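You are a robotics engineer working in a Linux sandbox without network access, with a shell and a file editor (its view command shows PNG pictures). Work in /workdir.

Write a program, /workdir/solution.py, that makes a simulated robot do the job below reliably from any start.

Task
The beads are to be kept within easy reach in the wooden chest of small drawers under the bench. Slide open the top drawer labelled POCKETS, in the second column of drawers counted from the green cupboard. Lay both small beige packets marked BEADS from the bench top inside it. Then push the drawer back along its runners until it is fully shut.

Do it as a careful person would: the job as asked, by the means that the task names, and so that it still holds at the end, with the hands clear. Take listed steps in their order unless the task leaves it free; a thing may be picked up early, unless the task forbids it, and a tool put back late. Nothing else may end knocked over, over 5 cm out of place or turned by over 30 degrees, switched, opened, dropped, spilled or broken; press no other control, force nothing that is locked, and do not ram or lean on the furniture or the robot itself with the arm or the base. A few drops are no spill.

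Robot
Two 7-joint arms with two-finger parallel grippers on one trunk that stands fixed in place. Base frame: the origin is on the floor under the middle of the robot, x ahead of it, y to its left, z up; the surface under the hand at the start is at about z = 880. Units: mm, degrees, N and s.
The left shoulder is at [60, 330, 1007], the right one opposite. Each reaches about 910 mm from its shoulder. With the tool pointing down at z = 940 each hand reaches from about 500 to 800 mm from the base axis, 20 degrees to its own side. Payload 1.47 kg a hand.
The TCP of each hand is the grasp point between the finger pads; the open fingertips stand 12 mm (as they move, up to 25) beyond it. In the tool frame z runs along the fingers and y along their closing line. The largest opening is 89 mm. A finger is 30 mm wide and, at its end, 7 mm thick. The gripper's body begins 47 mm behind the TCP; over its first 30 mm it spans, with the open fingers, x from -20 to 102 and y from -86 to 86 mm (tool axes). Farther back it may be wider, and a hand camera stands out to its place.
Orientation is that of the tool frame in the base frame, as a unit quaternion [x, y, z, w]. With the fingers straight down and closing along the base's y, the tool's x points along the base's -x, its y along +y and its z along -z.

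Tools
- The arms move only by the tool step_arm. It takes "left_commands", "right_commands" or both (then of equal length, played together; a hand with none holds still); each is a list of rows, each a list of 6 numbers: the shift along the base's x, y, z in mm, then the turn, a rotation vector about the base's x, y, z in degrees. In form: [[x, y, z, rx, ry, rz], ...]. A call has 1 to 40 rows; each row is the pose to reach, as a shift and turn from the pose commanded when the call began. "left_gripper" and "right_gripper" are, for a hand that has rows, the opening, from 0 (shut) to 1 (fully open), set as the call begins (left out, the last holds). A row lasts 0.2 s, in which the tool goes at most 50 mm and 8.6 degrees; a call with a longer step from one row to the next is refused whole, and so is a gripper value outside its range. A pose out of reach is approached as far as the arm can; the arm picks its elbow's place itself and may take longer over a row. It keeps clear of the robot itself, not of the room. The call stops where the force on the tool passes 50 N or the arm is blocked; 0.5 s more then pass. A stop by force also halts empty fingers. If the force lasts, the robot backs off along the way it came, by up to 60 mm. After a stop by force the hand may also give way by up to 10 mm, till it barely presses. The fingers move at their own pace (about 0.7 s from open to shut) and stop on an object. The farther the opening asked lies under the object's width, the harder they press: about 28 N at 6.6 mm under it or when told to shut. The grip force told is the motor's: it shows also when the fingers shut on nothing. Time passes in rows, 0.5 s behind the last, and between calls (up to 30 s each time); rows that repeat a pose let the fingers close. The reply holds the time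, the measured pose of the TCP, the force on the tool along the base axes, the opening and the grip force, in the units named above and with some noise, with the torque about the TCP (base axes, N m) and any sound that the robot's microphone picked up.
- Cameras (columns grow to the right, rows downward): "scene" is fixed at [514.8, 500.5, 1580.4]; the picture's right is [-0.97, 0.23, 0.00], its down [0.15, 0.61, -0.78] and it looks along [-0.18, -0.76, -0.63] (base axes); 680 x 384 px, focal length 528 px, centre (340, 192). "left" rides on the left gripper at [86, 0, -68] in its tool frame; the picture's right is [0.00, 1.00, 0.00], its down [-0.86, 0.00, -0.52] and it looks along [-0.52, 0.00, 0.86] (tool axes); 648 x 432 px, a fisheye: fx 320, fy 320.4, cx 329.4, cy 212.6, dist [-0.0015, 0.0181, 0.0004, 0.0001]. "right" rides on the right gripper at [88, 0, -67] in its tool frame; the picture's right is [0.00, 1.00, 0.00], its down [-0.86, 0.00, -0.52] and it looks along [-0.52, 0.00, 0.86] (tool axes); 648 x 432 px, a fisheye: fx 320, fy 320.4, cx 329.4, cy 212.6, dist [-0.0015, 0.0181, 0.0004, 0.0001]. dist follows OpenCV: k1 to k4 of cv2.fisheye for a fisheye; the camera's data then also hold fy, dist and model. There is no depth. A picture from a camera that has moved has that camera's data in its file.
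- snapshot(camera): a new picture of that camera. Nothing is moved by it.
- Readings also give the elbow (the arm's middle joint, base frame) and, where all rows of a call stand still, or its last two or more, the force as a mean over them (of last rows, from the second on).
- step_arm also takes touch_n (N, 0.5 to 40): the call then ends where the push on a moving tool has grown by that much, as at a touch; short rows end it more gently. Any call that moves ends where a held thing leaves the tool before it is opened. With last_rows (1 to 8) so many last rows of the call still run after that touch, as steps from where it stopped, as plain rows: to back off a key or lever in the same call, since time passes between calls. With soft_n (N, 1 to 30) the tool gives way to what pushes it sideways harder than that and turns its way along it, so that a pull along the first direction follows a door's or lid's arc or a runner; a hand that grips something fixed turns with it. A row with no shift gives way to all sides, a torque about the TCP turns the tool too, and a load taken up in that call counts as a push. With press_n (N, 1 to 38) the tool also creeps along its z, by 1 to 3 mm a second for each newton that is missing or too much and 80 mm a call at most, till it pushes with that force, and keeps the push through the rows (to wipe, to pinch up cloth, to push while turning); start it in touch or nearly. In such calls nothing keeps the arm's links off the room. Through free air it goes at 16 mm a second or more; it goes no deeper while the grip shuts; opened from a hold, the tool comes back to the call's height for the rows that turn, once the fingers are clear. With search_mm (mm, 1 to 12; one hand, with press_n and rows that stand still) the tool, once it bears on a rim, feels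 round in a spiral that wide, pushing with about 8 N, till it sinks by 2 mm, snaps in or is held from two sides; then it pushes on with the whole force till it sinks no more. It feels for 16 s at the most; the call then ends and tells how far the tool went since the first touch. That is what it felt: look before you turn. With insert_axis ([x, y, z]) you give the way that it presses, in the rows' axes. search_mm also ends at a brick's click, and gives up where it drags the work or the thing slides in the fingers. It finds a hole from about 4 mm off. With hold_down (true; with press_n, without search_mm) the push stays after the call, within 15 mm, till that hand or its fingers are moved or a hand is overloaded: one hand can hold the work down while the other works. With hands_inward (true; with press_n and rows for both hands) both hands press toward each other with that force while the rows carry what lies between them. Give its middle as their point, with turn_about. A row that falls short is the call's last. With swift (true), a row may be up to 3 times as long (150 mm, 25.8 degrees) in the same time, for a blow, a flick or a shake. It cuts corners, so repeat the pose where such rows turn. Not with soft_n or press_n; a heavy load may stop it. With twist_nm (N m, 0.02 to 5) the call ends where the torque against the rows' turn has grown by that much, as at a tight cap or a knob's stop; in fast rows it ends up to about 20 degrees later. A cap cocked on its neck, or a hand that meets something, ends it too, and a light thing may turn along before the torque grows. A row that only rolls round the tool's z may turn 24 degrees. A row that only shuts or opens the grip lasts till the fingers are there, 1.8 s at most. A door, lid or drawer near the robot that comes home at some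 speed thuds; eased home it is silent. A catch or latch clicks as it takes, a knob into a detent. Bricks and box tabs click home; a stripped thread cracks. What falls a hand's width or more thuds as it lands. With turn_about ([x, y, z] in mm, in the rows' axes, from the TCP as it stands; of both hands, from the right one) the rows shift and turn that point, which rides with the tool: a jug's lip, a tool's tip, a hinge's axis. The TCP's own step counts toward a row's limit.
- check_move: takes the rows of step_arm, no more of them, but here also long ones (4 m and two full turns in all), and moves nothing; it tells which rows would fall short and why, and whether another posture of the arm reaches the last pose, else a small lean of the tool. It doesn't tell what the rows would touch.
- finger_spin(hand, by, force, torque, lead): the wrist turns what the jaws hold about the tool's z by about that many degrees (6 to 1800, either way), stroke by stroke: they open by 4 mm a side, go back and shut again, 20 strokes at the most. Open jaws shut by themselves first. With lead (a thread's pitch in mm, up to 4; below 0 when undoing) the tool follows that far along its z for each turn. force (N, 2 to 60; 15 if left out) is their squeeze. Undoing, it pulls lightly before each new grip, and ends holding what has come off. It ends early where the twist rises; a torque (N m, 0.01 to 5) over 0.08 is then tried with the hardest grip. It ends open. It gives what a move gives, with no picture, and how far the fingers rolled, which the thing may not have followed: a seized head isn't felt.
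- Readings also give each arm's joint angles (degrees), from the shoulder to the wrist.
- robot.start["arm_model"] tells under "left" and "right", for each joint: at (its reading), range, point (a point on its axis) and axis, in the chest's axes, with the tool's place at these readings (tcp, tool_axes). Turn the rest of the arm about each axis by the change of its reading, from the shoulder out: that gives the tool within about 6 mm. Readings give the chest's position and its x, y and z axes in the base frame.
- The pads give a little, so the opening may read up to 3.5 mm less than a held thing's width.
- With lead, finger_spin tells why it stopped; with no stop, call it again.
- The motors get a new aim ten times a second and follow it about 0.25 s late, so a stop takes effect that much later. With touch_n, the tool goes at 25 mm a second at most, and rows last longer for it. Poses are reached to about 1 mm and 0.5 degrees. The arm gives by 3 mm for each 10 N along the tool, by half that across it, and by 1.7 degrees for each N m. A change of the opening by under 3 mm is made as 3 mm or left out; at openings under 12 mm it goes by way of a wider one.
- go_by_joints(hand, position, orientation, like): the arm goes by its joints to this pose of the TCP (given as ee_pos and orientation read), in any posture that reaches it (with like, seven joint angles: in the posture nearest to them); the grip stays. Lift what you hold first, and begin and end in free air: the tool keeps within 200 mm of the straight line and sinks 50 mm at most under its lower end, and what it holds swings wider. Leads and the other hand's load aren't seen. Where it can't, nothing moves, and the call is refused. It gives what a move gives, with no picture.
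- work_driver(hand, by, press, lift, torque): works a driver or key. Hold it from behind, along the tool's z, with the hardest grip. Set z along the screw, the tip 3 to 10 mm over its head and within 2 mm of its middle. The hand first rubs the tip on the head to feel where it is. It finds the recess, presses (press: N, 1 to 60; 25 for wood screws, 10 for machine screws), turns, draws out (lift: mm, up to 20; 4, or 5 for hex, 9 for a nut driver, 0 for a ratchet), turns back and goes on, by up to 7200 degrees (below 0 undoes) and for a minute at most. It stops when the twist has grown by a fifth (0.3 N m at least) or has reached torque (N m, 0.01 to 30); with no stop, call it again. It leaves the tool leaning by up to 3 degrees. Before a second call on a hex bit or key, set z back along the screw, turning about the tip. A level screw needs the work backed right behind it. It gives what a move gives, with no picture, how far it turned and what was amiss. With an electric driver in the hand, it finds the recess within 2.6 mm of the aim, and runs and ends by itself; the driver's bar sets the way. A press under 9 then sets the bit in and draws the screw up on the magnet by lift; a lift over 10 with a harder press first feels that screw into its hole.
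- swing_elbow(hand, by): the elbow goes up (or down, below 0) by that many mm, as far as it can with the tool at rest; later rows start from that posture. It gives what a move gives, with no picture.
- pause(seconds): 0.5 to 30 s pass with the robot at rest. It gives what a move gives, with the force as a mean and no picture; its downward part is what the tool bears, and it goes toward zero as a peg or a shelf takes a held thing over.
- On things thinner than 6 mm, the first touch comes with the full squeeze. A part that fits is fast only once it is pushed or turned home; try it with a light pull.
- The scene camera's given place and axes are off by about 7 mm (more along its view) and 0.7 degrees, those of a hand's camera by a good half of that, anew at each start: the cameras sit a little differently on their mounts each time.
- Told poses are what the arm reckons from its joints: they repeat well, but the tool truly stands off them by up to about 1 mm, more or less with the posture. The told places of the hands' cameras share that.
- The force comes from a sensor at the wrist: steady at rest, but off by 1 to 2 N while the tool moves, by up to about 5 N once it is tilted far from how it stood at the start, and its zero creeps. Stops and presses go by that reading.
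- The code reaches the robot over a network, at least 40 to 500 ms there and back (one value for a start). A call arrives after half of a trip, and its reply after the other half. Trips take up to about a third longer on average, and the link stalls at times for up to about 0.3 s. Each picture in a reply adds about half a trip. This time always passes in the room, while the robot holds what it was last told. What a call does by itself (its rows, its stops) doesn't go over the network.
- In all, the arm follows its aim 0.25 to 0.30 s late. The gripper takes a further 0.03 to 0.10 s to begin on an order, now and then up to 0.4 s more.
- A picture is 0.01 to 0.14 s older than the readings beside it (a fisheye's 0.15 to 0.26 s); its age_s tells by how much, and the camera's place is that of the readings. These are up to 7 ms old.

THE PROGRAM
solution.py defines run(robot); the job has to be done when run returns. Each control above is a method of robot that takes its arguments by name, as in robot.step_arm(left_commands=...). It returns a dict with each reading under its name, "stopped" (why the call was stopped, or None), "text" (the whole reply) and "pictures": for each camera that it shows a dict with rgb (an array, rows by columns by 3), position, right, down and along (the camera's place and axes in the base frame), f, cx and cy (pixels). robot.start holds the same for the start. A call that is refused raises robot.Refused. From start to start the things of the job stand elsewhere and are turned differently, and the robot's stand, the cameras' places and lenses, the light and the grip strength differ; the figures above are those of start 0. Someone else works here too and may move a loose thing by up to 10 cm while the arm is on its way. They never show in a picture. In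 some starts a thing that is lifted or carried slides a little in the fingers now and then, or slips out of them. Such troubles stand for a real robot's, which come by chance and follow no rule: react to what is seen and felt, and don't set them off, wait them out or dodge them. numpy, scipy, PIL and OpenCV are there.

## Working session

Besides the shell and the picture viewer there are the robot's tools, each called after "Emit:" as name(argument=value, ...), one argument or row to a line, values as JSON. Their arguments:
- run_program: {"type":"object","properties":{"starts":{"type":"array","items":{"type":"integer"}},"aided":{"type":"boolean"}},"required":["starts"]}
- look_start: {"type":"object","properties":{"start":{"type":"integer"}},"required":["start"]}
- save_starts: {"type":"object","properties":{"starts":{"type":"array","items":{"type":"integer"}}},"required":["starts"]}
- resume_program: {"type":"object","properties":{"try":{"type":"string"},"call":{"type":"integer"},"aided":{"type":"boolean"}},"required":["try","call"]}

Start 0 reads:
clock: 0.0
left_ee_pos: [387.0, -60.0, 1108.2]
left_orientation: [0.0, 1.0, 0.0, 0.0]
left_force: [0.0, 0.0, 0.0]
left_torque: [0.0, 0.0, 0.0]
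left_width: 88.8
left_grasp_force: 0.1
left_joint angles: [41.9, 7.1, 9.0, 85.4, -1.1, 87.6, -129.2]
left_elbow: [119.9, 266.0, 1291.0]
right_ee_pos: [407.1, -487.9, 1175.9]
right_orientation: [0.0, 1.0, 0.0, 0.0]
right_force: [0.0, 0.0, 0.0]
right_torque: [0.0, 0.0, 0.0]
right_width: 88.8
right_grasp_force: 0.1
right_joint angles: [-61.4, -17.7, 28.7, 97.7, 8.4, 97.8, 147.2]
right_elbow: [61.0, -277.9, 1299.9]
chest position: [0.2, -0.1, 1007.0]
chest axes: [[1.0, 0.0, 0.0], [0.0, 1.0, 0.0], [0.0, 0.0, 1.0]]
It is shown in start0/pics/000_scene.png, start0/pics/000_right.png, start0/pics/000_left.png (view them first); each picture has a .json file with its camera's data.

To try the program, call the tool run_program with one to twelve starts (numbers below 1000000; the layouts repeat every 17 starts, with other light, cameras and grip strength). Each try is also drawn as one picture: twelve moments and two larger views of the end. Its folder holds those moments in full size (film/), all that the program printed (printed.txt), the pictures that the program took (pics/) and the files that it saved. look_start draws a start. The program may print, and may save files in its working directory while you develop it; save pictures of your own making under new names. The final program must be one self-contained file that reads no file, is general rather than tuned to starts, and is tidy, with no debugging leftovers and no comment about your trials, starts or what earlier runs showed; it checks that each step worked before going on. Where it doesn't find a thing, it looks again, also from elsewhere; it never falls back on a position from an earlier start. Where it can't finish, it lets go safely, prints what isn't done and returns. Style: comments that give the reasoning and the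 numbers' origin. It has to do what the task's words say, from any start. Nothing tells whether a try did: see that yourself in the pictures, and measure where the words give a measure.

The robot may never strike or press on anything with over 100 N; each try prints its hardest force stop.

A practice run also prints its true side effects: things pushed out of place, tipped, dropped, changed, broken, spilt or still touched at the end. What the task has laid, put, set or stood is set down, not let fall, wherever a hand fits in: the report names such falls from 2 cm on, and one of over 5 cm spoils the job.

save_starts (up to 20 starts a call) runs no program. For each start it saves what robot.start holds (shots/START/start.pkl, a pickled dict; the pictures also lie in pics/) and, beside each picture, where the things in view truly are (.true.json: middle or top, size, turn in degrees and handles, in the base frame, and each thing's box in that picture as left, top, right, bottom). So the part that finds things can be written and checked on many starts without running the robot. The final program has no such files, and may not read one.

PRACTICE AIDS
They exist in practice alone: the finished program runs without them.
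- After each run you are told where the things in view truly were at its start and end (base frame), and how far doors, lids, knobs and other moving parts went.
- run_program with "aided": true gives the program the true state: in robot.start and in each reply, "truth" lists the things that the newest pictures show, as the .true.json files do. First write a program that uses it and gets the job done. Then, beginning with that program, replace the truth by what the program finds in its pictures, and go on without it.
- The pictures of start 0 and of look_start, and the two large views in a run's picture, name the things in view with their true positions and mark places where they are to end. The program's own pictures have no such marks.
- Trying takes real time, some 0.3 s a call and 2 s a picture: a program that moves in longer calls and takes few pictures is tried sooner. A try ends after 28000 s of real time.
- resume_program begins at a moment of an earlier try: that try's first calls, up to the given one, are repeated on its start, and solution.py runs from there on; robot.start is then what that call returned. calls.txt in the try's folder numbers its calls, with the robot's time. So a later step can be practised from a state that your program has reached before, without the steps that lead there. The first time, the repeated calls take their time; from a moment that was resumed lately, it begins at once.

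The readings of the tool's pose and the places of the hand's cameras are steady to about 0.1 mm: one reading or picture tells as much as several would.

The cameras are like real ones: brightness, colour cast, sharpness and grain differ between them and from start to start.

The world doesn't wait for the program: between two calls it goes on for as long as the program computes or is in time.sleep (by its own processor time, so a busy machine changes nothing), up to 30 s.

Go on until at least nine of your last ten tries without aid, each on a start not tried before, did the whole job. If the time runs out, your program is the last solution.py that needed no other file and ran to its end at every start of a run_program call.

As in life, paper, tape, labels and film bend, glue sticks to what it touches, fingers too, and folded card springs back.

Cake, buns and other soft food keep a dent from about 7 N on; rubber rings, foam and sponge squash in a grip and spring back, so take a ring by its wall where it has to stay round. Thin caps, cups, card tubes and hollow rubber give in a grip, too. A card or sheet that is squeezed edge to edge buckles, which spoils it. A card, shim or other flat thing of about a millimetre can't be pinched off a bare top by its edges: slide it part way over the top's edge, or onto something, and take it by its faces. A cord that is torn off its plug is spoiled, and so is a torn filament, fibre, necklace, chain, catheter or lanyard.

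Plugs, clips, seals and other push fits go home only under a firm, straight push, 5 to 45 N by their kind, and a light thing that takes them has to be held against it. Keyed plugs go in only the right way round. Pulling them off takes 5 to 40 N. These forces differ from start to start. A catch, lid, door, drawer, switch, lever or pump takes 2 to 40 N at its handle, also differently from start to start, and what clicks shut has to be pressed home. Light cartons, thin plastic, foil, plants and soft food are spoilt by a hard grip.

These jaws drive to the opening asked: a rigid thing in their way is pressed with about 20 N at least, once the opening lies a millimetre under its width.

```bash
cd /workdir; ls -laR . | head -50; cat start0/pics/*.json; nproc; free -g; python3 -c "import cv2, numpy, scipy; print(cv2.__version__, numpy.__version__, scipy.__version__)"; pip list 2>/dev/null
```

```text
.:
total 16
drwxr-xr-x  4 agent agent 4096 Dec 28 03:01 .
drwxr-xr-x 22 root  root  4096 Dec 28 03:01 ..
drwxr-xr-x  2 agent agent 4096 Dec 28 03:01 pics
drwxr-xr-x  3 agent agent 4096 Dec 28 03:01 start0

./pics:
total 8
drwxr-xr-x 2 agent agent 4096 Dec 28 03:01 .
drwxr-xr-x 4 agent agent 4096 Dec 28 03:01 ..

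./start0:
total 12
drwxr-xr-x 3 agent agent 4096 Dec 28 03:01 .
drwxr-xr-x 4 agent agent 4096 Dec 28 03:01 ..
drwxr-xr-x 2 agent agent 4096 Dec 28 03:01 pics

./start0/pics:
total 1060
drwxr-xr-x 2 agent agent   4096 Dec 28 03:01 .
drwxr-xr-x 3 agent agent   4096 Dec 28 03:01 ..
-rw-r--r-- 1 agent agent    266 Jan  1  1970 000_left.json
-rw-r--r-- 1 agent agent 388696 Jan  1  1970 000_left.png
-rw-r--r-- 1 agent agent    269 Jan  1  1970 000_right.json
-rw-r--r-- 1 agent agent 331453 Jan  1  1970 000_right.png
-rw-r--r-- 1 agent agent    195 Jan  1  1970 000_scene.json
-rw-r--r-- 1 agent agent 342259 Jan  1  1970 000_scene.png
{"position": [301.2, -60.0, 1175.6], "right": [-0.0007, 1.0, 0.0012], "down": [0.8558, 0.0, 0.5174], "along": [0.5174, 0.0014, -0.8558], "f": 320.0, "cx": 329.4, "cy": 212.6, "fy": 320.4, "dist": [-0.0015, 0.0181, 0.0004, 0.0001], "model": "fisheye", "age_s": 0.175}{"position": [319.6, -488.0, 1243.3], "right": [-0.0006, 1.0, 0.0008], "down": [0.8562, 0.0002, 0.5168], "along": [0.5168, 0.001, -0.8562], "f": 320.0, "cx": 329.4, "cy": 212.6, "fy": 320.4, "dist": [-0.0015, 0.0181, 0.0004, 0.0001], "model": "fisheye", "age_s": 0.169}{"position": [514.8, 500.5, 1580.4], "right": [-0.9723, 0.2338, 0.0], "down": [0.1473, 0.6126, -0.7765], "along": [-0.1815, -0.755, -0.6301], "f": 527.5, "cx": 340.0, "cy": 192.0, "age_s": 0.109}2
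               total        used        free      shared  buff/cache   available
Mem:               3           0           3           0           0           3
Swap:              0           0           0
4.12.0 2.3.5 1.16.1
```

View /workdir/start0/pics/000_scene.png

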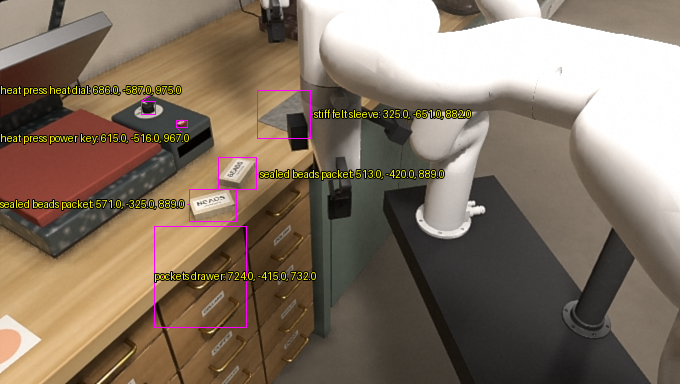

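View /workdir/start0/pics/000_right.png

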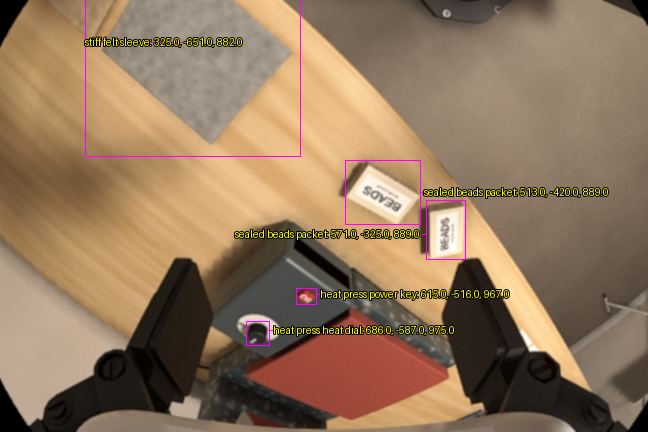

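View /workdir/start0/pics/000_left.png

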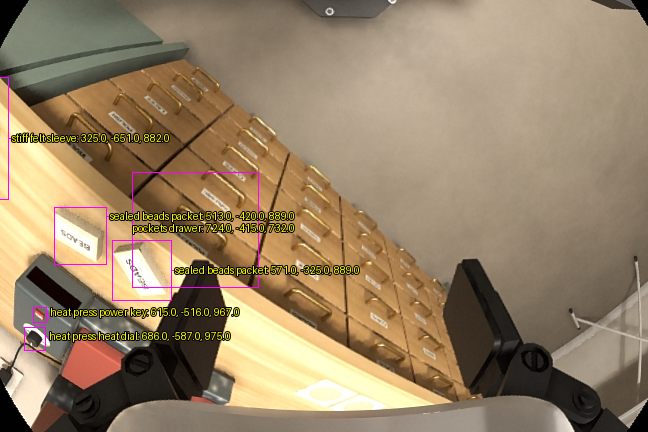

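Emit:
save_starts(
  starts=[0,1,2,3,4,5,6,7,8,9,10,11,12,13,14,15,16],
)

```text
shots/0: start.pkl, pics/000_scene.true.json, pics/000_right.true.json, pics/000_left.true.json
shots/1: start.pkl, pics/000_scene.true.json, pics/000_right.true.json, pics/000_left.true.json
shots/2: start.pkl, pics/000_scene.true.json, pics/000_right.true.json, pics/000_left.true.json
shots/3: start.pkl, pics/000_scene.true.json, pics/000_right.true.json, pics/000_left.true.json
shots/4: start.pkl, pics/000_scene.true.json, pics/000_right.true.json, pics/000_left.true.json
shots/5: start.pkl, pics/000_scene.true.json, pics/000_right.true.json, pics/000_left.true.json
shots/6: start.pkl, pics/000_scene.true.json, pics/000_right.true.json, pics/000_left.true.json
shots/7: start.pkl, pics/000_scene.true.json, pics/000_right.true.json, pics/000_left.true.json
shots/8: start.pkl, pics/000_scene.true.json, pics/000_right.true.json, pics/000_left.true.json
shots/9: start.pkl, pics/000_scene.true.json, pics/000_right.true.json, pics/000_left.true.json
shots/10: start.pkl, pics/000_scene.true.json, pics/000_right.true.json, pics/000_left.true.json
shots/11: start.pkl, pics/000_scene.true.json, pics/000_right.true.json, pics/000_left.true.json
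shots/12: start.pkl, pics/000_scene.true.json, pics/000_right.true.json, pics/000_left.true.json
shots/13: start.pkl, pics/000_scene.true.json, pics/000_right.true.json, pics/000_left.true.json
shots/14: start.pkl, pics/000_scene.true.json, pics/000_right.true.json, pics/000_left.true.json
shots/15: start.pkl, pics/000_scene.true.json, pics/000_right.true.json, pics/000_left.true.json
shots/16: start.pkl, pics/000_scene.true.json, pics/000_right.true.json, pics/000_left.true.json
```

```bash
cd /workdir; ls -R shots/0; cat shots/0/pics/*.true.json; python3 -c "
import pickle,pprint
d=pickle.load(open('shots/0/start.pkl','rb'))
for k,v in d.items():
    if k=='pictures':
        for c,p in v.items():
            print(c,{a:(b if a!='rgb' else b.shape) for a,b in p.items()})
    else: print(k,':',v)
"
```

```text
shots/0:
pics
start.pkl

shots/0/pics:
000_left.json
000_left.png
000_left.true.json
000_right.json
000_right.png
000_right.true.json
000_scene.json
000_scene.png
000_scene.true.json
{"time_s": 0.0, "things": [{"name": "pockets drawer", "centre": [724.0, -415.0, 732.0], "handles": [[586.0, -276.0, 743.0], [586.0, -276.0, 743.0]], "moves": "slides", "axis": [-0.71, 0.71, 0.0], "now": 0.0, "shut_open": [0.0, 328.0], "box": [132, 172, 258, 287]}, {"name": "sealed beads packet", "centre": [571.0, -325.0, 889.0], "size": [80.0, 50.0, 18.0], "yaw": -169.0, "tilt": 0, "foot_top_z": [880.0, 898.0], "box": [112, 240, 171, 300]}, {"name": "sealed beads packet", "centre": [513.0, -420.0, 889.0], "size": [80.0, 50.0, 18.0], "yaw": -121.0, "tilt": 0, "foot_top_z": [880.0, 898.0], "box": [54, 207, 106, 264]}, {"name": "heat press power key", "centre": [615.0, -516.0, 967.0], "handles": [[615.0, -516.0, 970.0]], "moves": "slides", "axis": [0.0, 0.0, -1.0], "now": -0.0, "shut_open":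 [0.0, 3.0], "box": [33, 307, 46, 322]}, {"name": "stiff felt sleeve", "centre": [325.0, -651.0, 882.0], "size": [200.0, 150.0, 4.0], "yaw": -135.0, "tilt": 0, "foot_top_z": [880.0, 884.0], "box": [-44, 77, 8, 199]}, {"name": "heat press heat dial", "centre": [686.0, -587.0, 975.0], "handles": [[686.0, -587.0, 976.0]], "moves": "turns", "axis": [0.0, 0.0, -1.0], "pivot": [686.0, -587.0, 965.0], "now": 60.0, "shut_open": [0.0, 120.0], "box": [24, 327, 45, 350]}]}{"time_s": 0.0, "things": [{"name": "pockets drawer", "centre": [724.0, -415.0, 732.0], "handles": [[586.0, -276.0, 743.0], [586.0, -276.0, 743.0]], "moves": "slides", "axis": [-0.71, 0.71, 0.0], "now": 0.0, "shut_open": [0.0, 328.0]}, {"name": "sealed beads packet", "centre": [571.0, -325.0, 889.0], "size": [80.0, 50.0, 18.0], "yaw": -169.0, "tilt": 0, "foot_top_z": [880.0, 898.0], "box": [426, 200, 465, 259]}, {"name": "sealed beads packet", "centre": [513.0, -420.0, 889.0], "size": [80.0, 50.0, 18.0], "yaw": -121.0, "tilt": 0, "foot_top_z": [880.0, 898.0], "box": [345, 160, 420, 224]}, {"name": "heat press power key", "centre": [615.0, -516.0, 967.0], "handles": [[615.0, -516.0, 970.0]], "moves": "slides", "axis": [0.0, 0.0, -1.0], "now": -0.0, "shut_open": [0.0, 3.0], "box": [296, 288, 316, 304]}, {"name": "stiff felt sleeve", "centre": [325.0, -651.0, 882.0], "size": [200.0, 150.0, 4.0], "yaw": -135.0, "tilt": 0, "foot_top_z": [880.0, 884.0], "box": [85, -71, 300, 156]}, {"name": "heat press heat dial", "centre": [686.0, -587.0, 975.0], "handles": [[686.0, -587.0, 976.0]], "moves": "turns", "axis": [0.0, 0.0, -1.0], "pivot": [686.0, -587.0, 965.0], "now": 60.0, "shut_open": [0.0, 120.0], "box": [246, 321, 269, 345]}]}{"time_s": 0.0, "things": [{"name": "pockets drawer", "centre": [724.0, -415.0, 732.0], "handles":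 [[586.0, -276.0, 743.0], [586.0, -276.0, 743.0]], "moves": "slides", "axis": [-0.71, 0.71, 0.0], "now": 0.0, "shut_open": [0.0, 328.0], "box": [154, 226, 246, 327]}, {"name": "sealed beads packet", "centre": [571.0, -325.0, 889.0], "size": [80.0, 50.0, 18.0], "yaw": -169.0, "tilt": 0, "foot_top_z": [880.0, 898.0], "box": [189, 189, 236, 221]}, {"name": "sealed beads packet", "centre": [513.0, -420.0, 889.0], "size": [80.0, 50.0, 18.0], "yaw": -121.0, "tilt": 0, "foot_top_z": [880.0, 898.0], "box": [218, 157, 256, 189]}, {"name": "heat press power key", "centre": [615.0, -516.0, 967.0], "handles": [[615.0, -516.0, 970.0]], "moves": "slides", "axis": [0.0, 0.0, -1.0], "now": -0.0, "shut_open": [0.0, 3.0], "box": [176, 120, 187, 127]}, {"name": "stiff felt sleeve", "centre": [325.0, -651.0, 882.0], "size": [200.0, 150.0, 4.0], "yaw": -135.0, "tilt": 0, "foot_top_z": [880.0, 884.0], "box": [257, 90, 310, 138]}, {"name": "heat press heat dial", "centre": [686.0, -587.0, 975.0], "handles": [[686.0, -587.0, 976.0]], "moves": "turns", "axis": [0.0, 0.0, -1.0], "pivot": [686.0, -587.0, 965.0], "now": 60.0, "shut_open": [0.0, 120.0], "box": [141, 101, 155, 114]}]}stopped : None
text : clock: 0.0
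left_ee_pos: [387.0, -60.0, 1108.2]
left_orientation: [0.0, 1.0, 0.0, 0.0]
left_force: [0.0, 0.0, 0.0]
left_torque: [0.0, 0.0, 0.0]
left_width: 88.8
left_grasp_force: 0.1
left_joint angles: [41.9, 7.1, 9.0, 85.4, -1.1, 87.6, -129.2]
left_elbow: [119.9, 266.0, 1291.0]
right_ee_pos: [407.1, -487.9, 1175.9]
right_orientation: [0.0, 1.0, 0.0, 0.0]
right_force: [0.0, 0.0, 0.0]
right_torque: [0.0, 0.0, 0.0]
right_width: 88.8
right_grasp_force: 0.1
right_joint angles: [-61.4, -17.7, 28.7, 97.7, 8.4, 97.8, 147.2]
right_elbow: [61.0, -277.9, 1299.9]
chest position: [0.2, -0.1, 1007.0]
chest axes: [[1.0, 0.0, 0.0], [0.0, 1.0, 0.0], [0.0, 0.0, 1.0]]
clock : 0.0
left_ee_pos : [387.0, -60.0, 1108.2]
left_orientation : [0.0, 1.0, 0.0, 0.0]
left_force : [0.0, 0.0, 0.0]
left_torque : [0.0, 0.0, 0.0]
left_width : 88.8
left_grasp_force : 0.1
left_joint angles : [41.9, 7.1, 9.0, 85.4, -1.1, 87.6, -129.2]
left_elbow : [119.9, 266.0, 1291.0]
right_ee_pos : [407.1, -487.9, 1175.9]
right_orientation : [0.0, 1.0, 0.0, 0.0]
right_force : [0.0, 0.0, 0.0]
right_torque : [0.0, 0.0, 0.0]
right_width : 88.8
right_grasp_force : 0.1
right_joint angles : [-61.4, -17.7, 28.7, 97.7, 8.4, 97.8, 147.2]
right_elbow : [61.0, -277.9, 1299.9]
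chest position : [0.2, -0.1, 1007.0]
chest axes : [[1.0, 0.0, 0.0], [0.0, 1.0, 0.0], [0.0, 0.0, 1.0]]
scene {'position': array([ 514.8,  500.5, 1580.4]), 'right': array([-0.9723,  0.2338,  0.    ]), 'down': array([ 0.1473,  0.6126, -0.7765]), 'along': array([-0.1815, -0.755 , -0.6301]), 'f': 527.5, 'cx': 340.0, 'cy': 192.0, 'age_s': 0.109, 'rgb': (384, 680, 3)}
right {'position': array([ 319.6, -488. , 1243.3]), 'right': array([-6.e-04,  1.e+00,  8.e-04]), 'down': array([8.562e-01, 2.000e-04, 5.168e-01]), 'along': array([ 0.5168,  0.001 , -0.8562]), 'f': 320.0, 'cx': 329.4, 'cy': 212.6, 'fy': 320.4, 'dist': array([-0.0015,  0.0181,  0.0004,  0.0001]), 'model': 'fisheye', 'age_s': 0.169, 'rgb': (432, 648, 3)}
left {'position': array([ 301.2,  -60. , 1175.6]), 'right': array([-7.0e-04,  1.0e+00,  1.2e-03]), 'down': array([0.8558, 0.    , 0.5174]), 'along': array([ 0.5174,  0.0014, -0.8558]), 'f': 320.0, 'cx': 329.4, 'cy': 212.6, 'fy': 320.4, 'dist': array([-0.0015,  0.0181,  0.0004,  0.0001]), 'model': 'fisheye', 'age_s': 0.175, 'rgb': (432, 648, 3)}
arm_model : {'left': {'at': [41.86, 7.05, 8.99, 85.39, -1.1, 87.63, -129.15], 'range': [[-175.0, 175.0], [-116.0, 118.0], [-175.0, 175.0], [-3.0, 181.0], [-175.0, 175.0], [-95.0, 178.0], [-175.0, 175.0]], 'point': [[60.0, 330.0, 0.0], [60.0, 330.0, 0.0], [86.8, 306.0, 290.8], [119.6, 265.5, 284.4], [339.0, -1.3, 347.8], [339.0, -1.3, 347.8], [387.0, -60.2, 250.8]], 'axis': [[0.0, 0.0, -1.0], [0.6674, 0.7447, 0.0], [-0.0915, 0.082, -0.9924], [0.7746, 0.6321, -0.0192], [-0.6311, 0.7746, 0.0411], [0.7753, 0.6316, 0.0001], [-0.0002, 0.0002, 1.0]], 'slides': [False, False, False, False, False, False, False], 'tcp': [387.0, -60.3, 101.0], 'tool_axes': [[-1.0, -0.0003, -0.0002], [-0.0003, 1.0, -0.0002], [0.0002, -0.0002, -1.0]]}, 'right':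 {'at': [-61.43, -17.68, 28.68, 97.71, 8.43, 97.84, 147.24], 'range': [[-175.0, 175.0], [-116.0, 118.0], [-175.0, 175.0], [-3.0, 181.0], [-175.0, 175.0], [-95.0, 178.0], [-175.0, 175.0]], 'point': [[60.0, -330.0, 0.0], [60.0, -330.0, 0.0], [17.4, -251.8, 279.2], [60.6, -278.3, 293.1], [343.3, -446.6, 415.8], [343.3, -446.6, 415.8], [407.2, -487.7, 318.8]], 'axis': [[0.0, 0.0, 1.0], [0.8782, 0.4782, 0.0], [-0.1453, 0.2668, 0.9528], [0.5518, 0.8211, -0.1458], [0.8333, -0.5358, 0.1363], [0.5409, 0.8411, -0.0005], [-0.0004, -0.0003, -1.0]], 'slides': [False, False, False, False, False, False, False], 'tcp': [407.2, -487.8, 169.0], 'tool_axes': [[-1.0, -0.0003, 0.0004], [-0.0003, 1.0, -0.0003], [-0.0004, -0.0003, -1.0]]}}
```

```bash
cd /workdir; cat > summ.py <<'E'
import pickle,json,sys,glob,numpy as np
from PIL import Image
def truth(s):
    T={}
    for c in ['scene','left','right']:
        for t in json.load(open(f'shots/{s}/pics/000_{c}.true.json'))['things']:
            T[(t['name'],tuple(t['centre']))]=t
    return list(T.values())
if __name__=='__main__':
  for s in range(17):
    d=pickle.load(open(f'shots/{s}/start.pkl','rb'))
    print('---',s,d['left_ee_pos'],d['right_ee_pos'],d['left_orientation'],d['right_orientation'],d['chest position'],d['pictures']['scene']['position'])
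    for t in truth(s):
        print('   ',t['name'],t['centre'],t.get('handles',[''])[0],t.get('axis',''),t.get('yaw',''),t.get('size',''),t.get('shut_open',''))
  for c in ['scene','left','right']:
    ims=[pickle.load(open(f'shots/{s}/start.pkl','rb'))['pictures'][c]['rgb'] for s in range(17)]
    h,w,_=ims[0].shape
    for k in range(2):
        M=np.zeros((3*h,3*w,3),np.uint8)
        for i,im in enumerate(ims[9*k:9*k+9]):
            M[i//3*h:i//3*h+h,i%3*w:i%3*w+w]=im
        Image.fromarray(M).save(f'm_{c}{k}.png')
E
python3 summ.py
```

```text
--- 0 [387.0, -60.0, 1108.2] [407.1, -487.9, 1175.9] [0.0, 1.0, 0.0, 0.0] [0.0, 1.0, 0.0, 0.0] [0.2, -0.1, 1007.0] [ 514.8  500.5 1580.4]
    pockets drawer [724.0, -415.0, 732.0] [586.0, -276.0, 743.0] [-0.71, 0.71, 0.0]   [0.0, 328.0]
    sealed beads packet [571.0, -325.0, 889.0]   -169.0 [80.0, 50.0, 18.0] 
    sealed beads packet [513.0, -420.0, 889.0]   -121.0 [80.0, 50.0, 18.0] 
    heat press power key [615.0, -516.0, 967.0] [615.0, -516.0, 970.0] [0.0, 0.0, -1.0]   [0.0, 3.0]
    stiff felt sleeve [325.0, -651.0, 882.0]   -135.0 [200.0, 150.0, 4.0] 
    heat press heat dial [686.0, -587.0, 975.0] [686.0, -587.0, 976.0] [0.0, 0.0, -1.0]   [0.0, 120.0]
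--- 1 [371.5, 384.4, 1081.1] [318.0, -40.2, 1176.1] [-0.003, 1.0, 0.002, 0.001] [0.0, 1.0, 0.0, 0.0] [-0.0, -0.1, 1007.1] [-454.8  984.5 2163.8]
    pockets drawer [755.0, 219.0, 732.0] [560.0, 219.0, 743.0] [-1.0, 0.0, 0.0]   [0.0, 328.0]
    sealed beads packet [661.0, 236.0, 889.0]   -131.0 [80.0, 50.0, 18.0] 
    sealed beads packet [596.0, -79.0, 889.0]   73.0 [80.0, 50.0, 18.0] 
    transfer film [640.0, 590.0, 880.0]   -90.0 [90.0, 90.0, 0.0] 
--- 2 [360.6, 376.7, 1111.9] [391.7, -3.7, 1136.2] [0.001, 1.0, 0.0, 0.0] [0.0, 1.0, 0.0, 0.0] [-0.0, 0.1, 1007.0] [-280.5 1378.6 1949.6]
    pockets drawer [755.0, 169.0, 732.0] [560.0, 169.0, 743.0] [-1.0, 0.0, 0.0]   [0.0, 328.0]
    sealed beads packet [584.0, 237.0, 889.0]   31.0 [80.0, 50.0, 18.0] 
    sealed beads packet [648.0, 83.0, 889.0]   -14.0 [80.0, 50.0, 18.0] 
    heat press power key [750.0, 20.0, 967.0] [750.0, 20.0, 970.0] [0.0, 0.0, -1.0]   [0.0, 3.0]
    transfer film [640.0, 540.0, 880.0]   -90.0 [90.0, 90.0, 0.0] 
    transfer film [640.0, 640.0, 880.0]   -90.0 [90.0, 90.0, 0.0] 
--- 3 [337.8, 198.8, 1175.3] [375.1, -112.0, 1109.4] [0.001, 1.0, 0.0, 0.001] [0.0, 1.0, 0.0, 0.0] [-0.1, 0.1, 1006.9] [ 176.   569.2 1784.7]
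    pockets drawer [755.0, 169.0, 732.0] [560.0, 169.0, 743.0] [-1.0, 0.0, 0.0]   [0.0, 328.0]
    sealed beads packet [593.0, 74.0, 889.0]   88.0 [80.0, 50.0, 18.0] 
    sealed beads packet [733.0, -112.0, 889.0]   166.0 [80.0, 50.0, 18.0] 
    stiff felt sleeve [640.0, -280.0, 882.0]   -90.0 [200.0, 150.0, 4.0] 
    heat press power key [750.0, 20.0, 967.0] [750.0, 20.0, 970.0] [0.0, 0.0, -1.0]   [0.0, 3.0]
--- 4 [315.2, 232.2, 1171.1] [389.7, -36.7, 1095.2] [0.001, 1.0, 0.0, 0.0] [0.0, 1.0, 0.0, 0.0] [-0.2, -0.0, 1007.1] [-620.1 1539.  2321.4]
    pockets drawer [705.0, 169.0, 732.0] [510.0, 169.0, 743.0] [-1.0, 0.0, 0.0]   [0.0, 328.0]
    sealed beads packet [576.0, 115.0, 889.0]   -77.0 [80.0, 50.0, 18.0] 
    sealed beads packet [596.0, -67.0, 889.0]   26.0 [80.0, 50.0, 18.0] 
    heat press power key [700.0, 20.0, 967.0] [700.0, 20.0, 970.0] [0.0, 0.0, -1.0]   [0.0, 3.0]
    stiff felt sleeve [590.0, -280.0, 882.0]   -90.0 [200.0, 150.0, 4.0] 
    heat press heat dial [800.0, 20.0, 975.0] [800.0, 20.0, 976.0] [0.0, 0.0, -1.0]   [0.0, 120.0]
--- 5 [330.0, 210.4, 1172.2] [388.4, -49.1, 1087.7] [0.001, 1.0, 0.0, 0.0] [0.0, 1.0, 0.0, 0.0] [-0.0, 0.0, 1007.1] [-164.6 1018.6 1681.8]
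    pockets drawer [755.0, 169.0, 732.0] [560.0, 169.0, 743.0] [-1.0, 0.0, 0.0]   [0.0, 328.0]
    sealed beads packet [644.0, 228.0, 889.0]   10.0 [80.0, 50.0, 18.0] 
    sealed beads packet [657.0, -106.0, 889.0]   -164.0 [80.0, 50.0, 18.0] 
    heat press power key [750.0, 20.0, 967.0] [750.0, 20.0, 970.0] [0.0, 0.0, -1.0]   [0.0, 3.0]
    stiff felt sleeve [640.0, -280.0, 882.0]   -90.0 [200.0, 150.0, 4.0] 
--- 6 [351.8, 172.1, 1121.4] [386.6, -64.6, 1091.2] [0.0, 1.0, 0.0, 0.0] [0.001, 1.0, 0.0, 0.0] [-0.1, -0.2, 1007.1] [  43.6 1227.9 2190.7]
    pockets drawer [805.0, 169.0, 732.0] [610.0, 169.0, 743.0] [-1.0, 0.0, 0.0]   [0.0, 328.0]
    sealed beads packet [624.0, 28.0, 889.0]   -165.0 [80.0, 50.0, 18.0] 
    sealed beads packet [615.0, -137.0, 889.0]   88.0 [80.0, 50.0, 18.0] 
    stiff felt sleeve [690.0, -280.0, 882.0]   -90.0 [200.0, 150.0, 4.0] 
    heat press power key [800.0, 20.0, 967.0] [800.0, 20.0, 970.0] [0.0, 0.0, -1.0]   [0.0, 3.0]
--- 7 [362.0, 288.5, 1145.3] [388.3, -51.9, 1098.2] [0.0, 1.0, 0.001, 0.0] [0.001, 1.0, 0.0, 0.0] [-0.0, -0.1, 1007.0] [ -72.8  486.4 1725.7]
    pockets drawer [705.0, 169.0, 732.0] [510.0, 169.0, 743.0] [-1.0, 0.0, 0.0]   [0.0, 328.0]
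    sealed beads packet [539.0, 147.0, 889.0]   -53.0 [80.0, 50.0, 18.0] 
    sealed beads packet [533.0, 12.0, 889.0]   84.0 [80.0, 50.0, 18.0] 
    heat press power key [700.0, 20.0, 967.0] [700.0, 20.0, 970.0] [0.0, 0.0, -1.0]   [0.0, 3.0]
    stiff felt sleeve [590.0, -280.0, 882.0]   -90.0 [200.0, 150.0, 4.0] 
    transfer film [590.0, 540.0, 880.0]   -90.0 [90.0, 90.0, 0.0] 
    heat press heat dial [800.0, 20.0, 975.0] [800.0, 20.0, 976.0] [0.0, 0.0, -1.0]   [0.0, 120.0]
--- 8 [398.5, 235.4, 1095.2] [381.7, -88.4, 1171.2] [0.0, 1.0, 0.0, 0.0] [0.001, 1.0, 0.0, 0.0] [0.2, 0.1, 1007.0] [  67.8 -961.9 1771. ]
    pockets drawer [755.0, 169.0, 732.0] [560.0, 169.0, 743.0] [-1.0, 0.0, 0.0]   [0.0, 328.0]
    sealed beads packet [579.0, -111.0, 889.0]   -88.0 [80.0, 50.0, 18.0] 
    sealed beads packet [676.0, -119.0, 889.0]   -164.0 [80.0, 50.0, 18.0] 
    heat press power key [750.0, 20.0, 967.0] [750.0, 20.0, 970.0] [0.0, 0.0, -1.0]   [0.0, 3.0]
    stiff felt sleeve [640.0, -280.0, 882.0]   -90.0 [200.0, 150.0, 4.0] 
    transfer film [640.0, 540.0, 880.0]   -90.0 [90.0, 90.0, 0.0] 
--- 9 [484.3, 444.7, 1089.6] [390.9, -23.8, 1160.5] [0.001, 1.0, 0.0, 0.0] [0.001, 1.0, 0.0, 0.0] [0.0, 0.1, 1007.0] [-269.4  903.9 1791.9]
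    pockets drawer [755.0, 219.0, 732.0] [560.0, 219.0, 743.0] [-1.0, 0.0, 0.0]   [0.0, 328.0]
    sealed beads packet [569.0, -20.0, 889.0]   168.0 [80.0, 50.0, 18.0] 
    sealed beads packet [661.0, 188.0, 889.0]   16.0 [80.0, 50.0, 18.0] 
    transfer film [640.0, 590.0, 880.0]   -90.0 [90.0, 90.0, 0.0] 
    transfer film [640.0, 690.0, 880.0]   -90.0 [90.0, 90.0, 0.0] 
    heat press power key [750.0, 70.0, 967.0] [750.0, 70.0, 970.0] [0.0, 0.0, -1.0]   [0.0, 3.0]
    stiff felt sleeve [640.0, -230.0, 882.0]   -90.0 [200.0, 150.0, 4.0] 
    heat press platen [890.0, 280.0, 1139.0] [792.0, 280.0, 1307.0] [0.0, -1.0, 0.0]   [42.0, 0.0]
    snap fastener [620.0, 820.0, 883.0]   180.0 [15.0, 15.0, 6.0] 
--- 10 [335.0, 202.7, 1138.9] [369.2, -130.6, 1096.6] [0.004, 1.0, 0.002, 0.001] [0.0, 1.0, 0.0, 0.0] [0.1, -0.1, 1007.1] [ 167.7 1134.1 1682.1]
    pockets drawer [755.0, 119.0, 732.0] [560.0, 119.0, 743.0] [-1.0, 0.0, 0.0]   [0.0, 328.0]
    sealed beads packet [577.0, -17.0, 889.0]   -65.0 [80.0, 50.0, 18.0] 
    sealed beads packet [701.0, -179.0, 889.0]   -173.0 [80.0, 50.0, 18.0] 
    stiff felt sleeve [640.0, -330.0, 882.0]   -90.0 [200.0, 150.0, 4.0] 
    heat press power key [750.0, -30.0, 967.0] [750.0, -30.0, 970.0] [0.0, 0.0, -1.0]   [0.0, 3.0]
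--- 11 [462.7, -2.8, 1088.4] [314.2, -397.9, 1176.2] [0.0, 1.0, 0.0, 0.0] [0.001, 1.0, 0.001, 0.0] [0.0, 0.1, 1006.9] [-369.6 -384.5 1602.1]
    pockets drawer [618.0, -450.0, 732.0] [480.0, -312.0, 743.0] [-0.71, 0.71, 0.0]   [0.0, 328.0]
    sealed beads packet [360.0, -445.0, 889.0]   74.0 [80.0, 50.0, 18.0] 
    sealed beads packet [287.0, -520.0, 889.0]   129.0 [80.0, 50.0, 18.0] 
    heat press power key [509.0, -552.0, 967.0] [509.0, -552.0, 970.0] [0.0, 0.0, -1.0]   [0.0, 3.0]
    heat press heat dial [580.0, -622.0, 975.0] [580.0, -622.0, 976.0] [0.0, 0.0, -1.0]   [0.0, 120.0]
    transfer film [799.0, -106.0, 880.0]   -135.0 [90.0, 90.0, 0.0] 
    stiff felt sleeve [219.0, -686.0, 882.0]   -135.0 [200.0, 150.0, 4.0] 
--- 12 [385.0, -72.1, 1094.1] [442.8, -491.0, 1099.3] [0.0, 1.0, 0.0, 0.0] [0.0, 1.0, 0.0, 0.0] [-0.2, -0.1, 1006.9] [ 532.2  294.  1745.4]
    pockets drawer [618.0, -450.0, 732.0] [480.0, -312.0, 743.0] [-0.71, 0.71, 0.0]   [0.0, 328.0]
    sealed beads packet [513.0, -298.0, 889.0]   49.0 [80.0, 50.0, 18.0] 
    sealed beads packet [352.0, -501.0, 889.0]   36.0 [80.0, 50.0, 18.0] 
    heat press power key [509.0, -552.0, 967.0] [509.0, -552.0, 970.0] [0.0, 0.0, -1.0]   [0.0, 3.0]
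    heat press heat dial [580.0, -622.0, 975.0] [580.0, -622.0, 976.0] [0.0, 0.0, -1.0]   [0.0, 120.0]
    heat press platen [756.0, -502.0, 1139.0] [687.0, -432.0, 1307.0] [-0.71, -0.71, 0.0]   [42.0, 0.0]
    stiff felt sleeve [219.0, -686.0, 882.0]   -135.0 [200.0, 150.0, 4.0] 
    heat press [742.0, -573.0, 960.0]   -135.0 [420.0, 420.0, 160.0] 
    wax drawer [434.0, -634.0, 732.0] [296.0, -496.0, 743.0] [-0.71, 0.71, 0.0]   [0.0, 328.0]
--- 13 [361.6, 150.4, 1180.7] [362.5, -148.4, 1086.0] [0.0, 1.0, 0.0, 0.0] [0.0, 1.0, 0.0, 0.0] [0.1, 0.1, 1006.9] [ 547.1  666.3 1644.4]
    pockets drawer [866.0, -132.0, 732.0] [728.0, 6.0, 743.0] [-0.71, 0.71, 0.0]   [0.0, 328.0]
    sealed beads packet [726.0, -1.0, 889.0]   -159.0 [80.0, 50.0, 18.0] 
    sealed beads packet [631.0, -173.0, 889.0]   -66.0 [80.0, 50.0, 18.0] 
    stiff felt sleeve [467.0, -368.0, 882.0]   -135.0 [200.0, 150.0, 4.0] 
    heat press power key [757.0, -233.0, 967.0] [757.0, -233.0, 970.0] [0.0, 0.0, -1.0]   [0.0, 3.0]
    stiff felt sleeve [311.0, -523.0, 882.0]   -135.0 [200.0, 150.0, 4.0] 
--- 14 [396.5, 238.4, 1075.3] [381.2, -91.2, 1138.6] [0.0, 1.0, 0.0, 0.001] [0.001, 1.0, 0.001, 0.0] [-0.1, 0.0, 1006.9] [ 188.  -599.1 1719.3]
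    pockets drawer [755.0, 169.0, 732.0] [560.0, 169.0, 743.0] [-1.0, 0.0, 0.0]   [0.0, 328.0]
    sealed beads packet [746.0, -173.0, 889.0]   86.0 [80.0, 50.0, 18.0] 
    sealed beads packet [624.0, -59.0, 889.0]   -153.0 [80.0, 50.0, 18.0] 
    stiff felt sleeve [640.0, -280.0, 882.0]   -90.0 [200.0, 150.0, 4.0] 
    heat press power key [750.0, 20.0, 967.0] [750.0, 20.0, 970.0] [0.0, 0.0, -1.0]   [0.0, 3.0]
    transfer film [640.0, 540.0, 880.0]   -90.0 [90.0, 90.0, 0.0] 
--- 15 [402.7, 228.5, 1119.0] [364.2, -144.6, 1110.6] [0.001, 1.0, 0.001, 0.002] [0.0, 1.0, 0.0, 0.0] [-0.2, 0.1, 1006.9] [-110.1  540.2 1628.2]
    pockets drawer [705.0, 119.0, 732.0] [510.0, 119.0, 743.0] [-1.0, 0.0, 0.0]   [0.0, 328.0]
    sealed beads packet [572.0, -16.0, 889.0]   -150.0 [80.0, 50.0, 18.0] 
    sealed beads packet [682.0, -184.0, 889.0]   -108.0 [80.0, 50.0, 18.0] 
    stiff felt sleeve [590.0, -330.0, 882.0]   -90.0 [200.0, 150.0, 4.0] 
    heat press power key [700.0, -30.0, 967.0] [700.0, -30.0, 970.0] [0.0, 0.0, -1.0]   [0.0, 3.0]
    transfer film [590.0, 490.0, 880.0]   -90.0 [90.0, 90.0, 0.0] 
    heat press platen [840.0, 180.0, 1139.0] [742.0, 180.0, 1307.0] [0.0, -1.0, 0.0]   [42.0, 0.0]
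--- 16 [335.7, 202.1, 1164.8] [384.1, -74.5, 1122.4] [0.0, 1.0, 0.0, 0.0] [0.0, 1.0, 0.0, 0.0] [0.0, -0.1, 1006.9] [-108.6  848.9 1197.7]
    pockets drawer [755.0, 169.0, 732.0] [560.0, 169.0, 743.0] [-1.0, 0.0, 0.0]   [0.0, 328.0]
    sealed beads packet [604.0, 163.0, 889.0]   -101.0 [80.0, 50.0, 18.0] 
    sealed beads packet [594.0, -111.0, 889.0]   69.0 [80.0, 50.0, 18.0] 
    stiff felt sleeve [640.0, -280.0, 882.0]   -90.0 [200.0, 150.0, 4.0] 
    heat press power key [750.0, 20.0, 967.0] [750.0, 20.0, 970.0] [0.0, 0.0, -1.0]   [0.0, 3.0]
```

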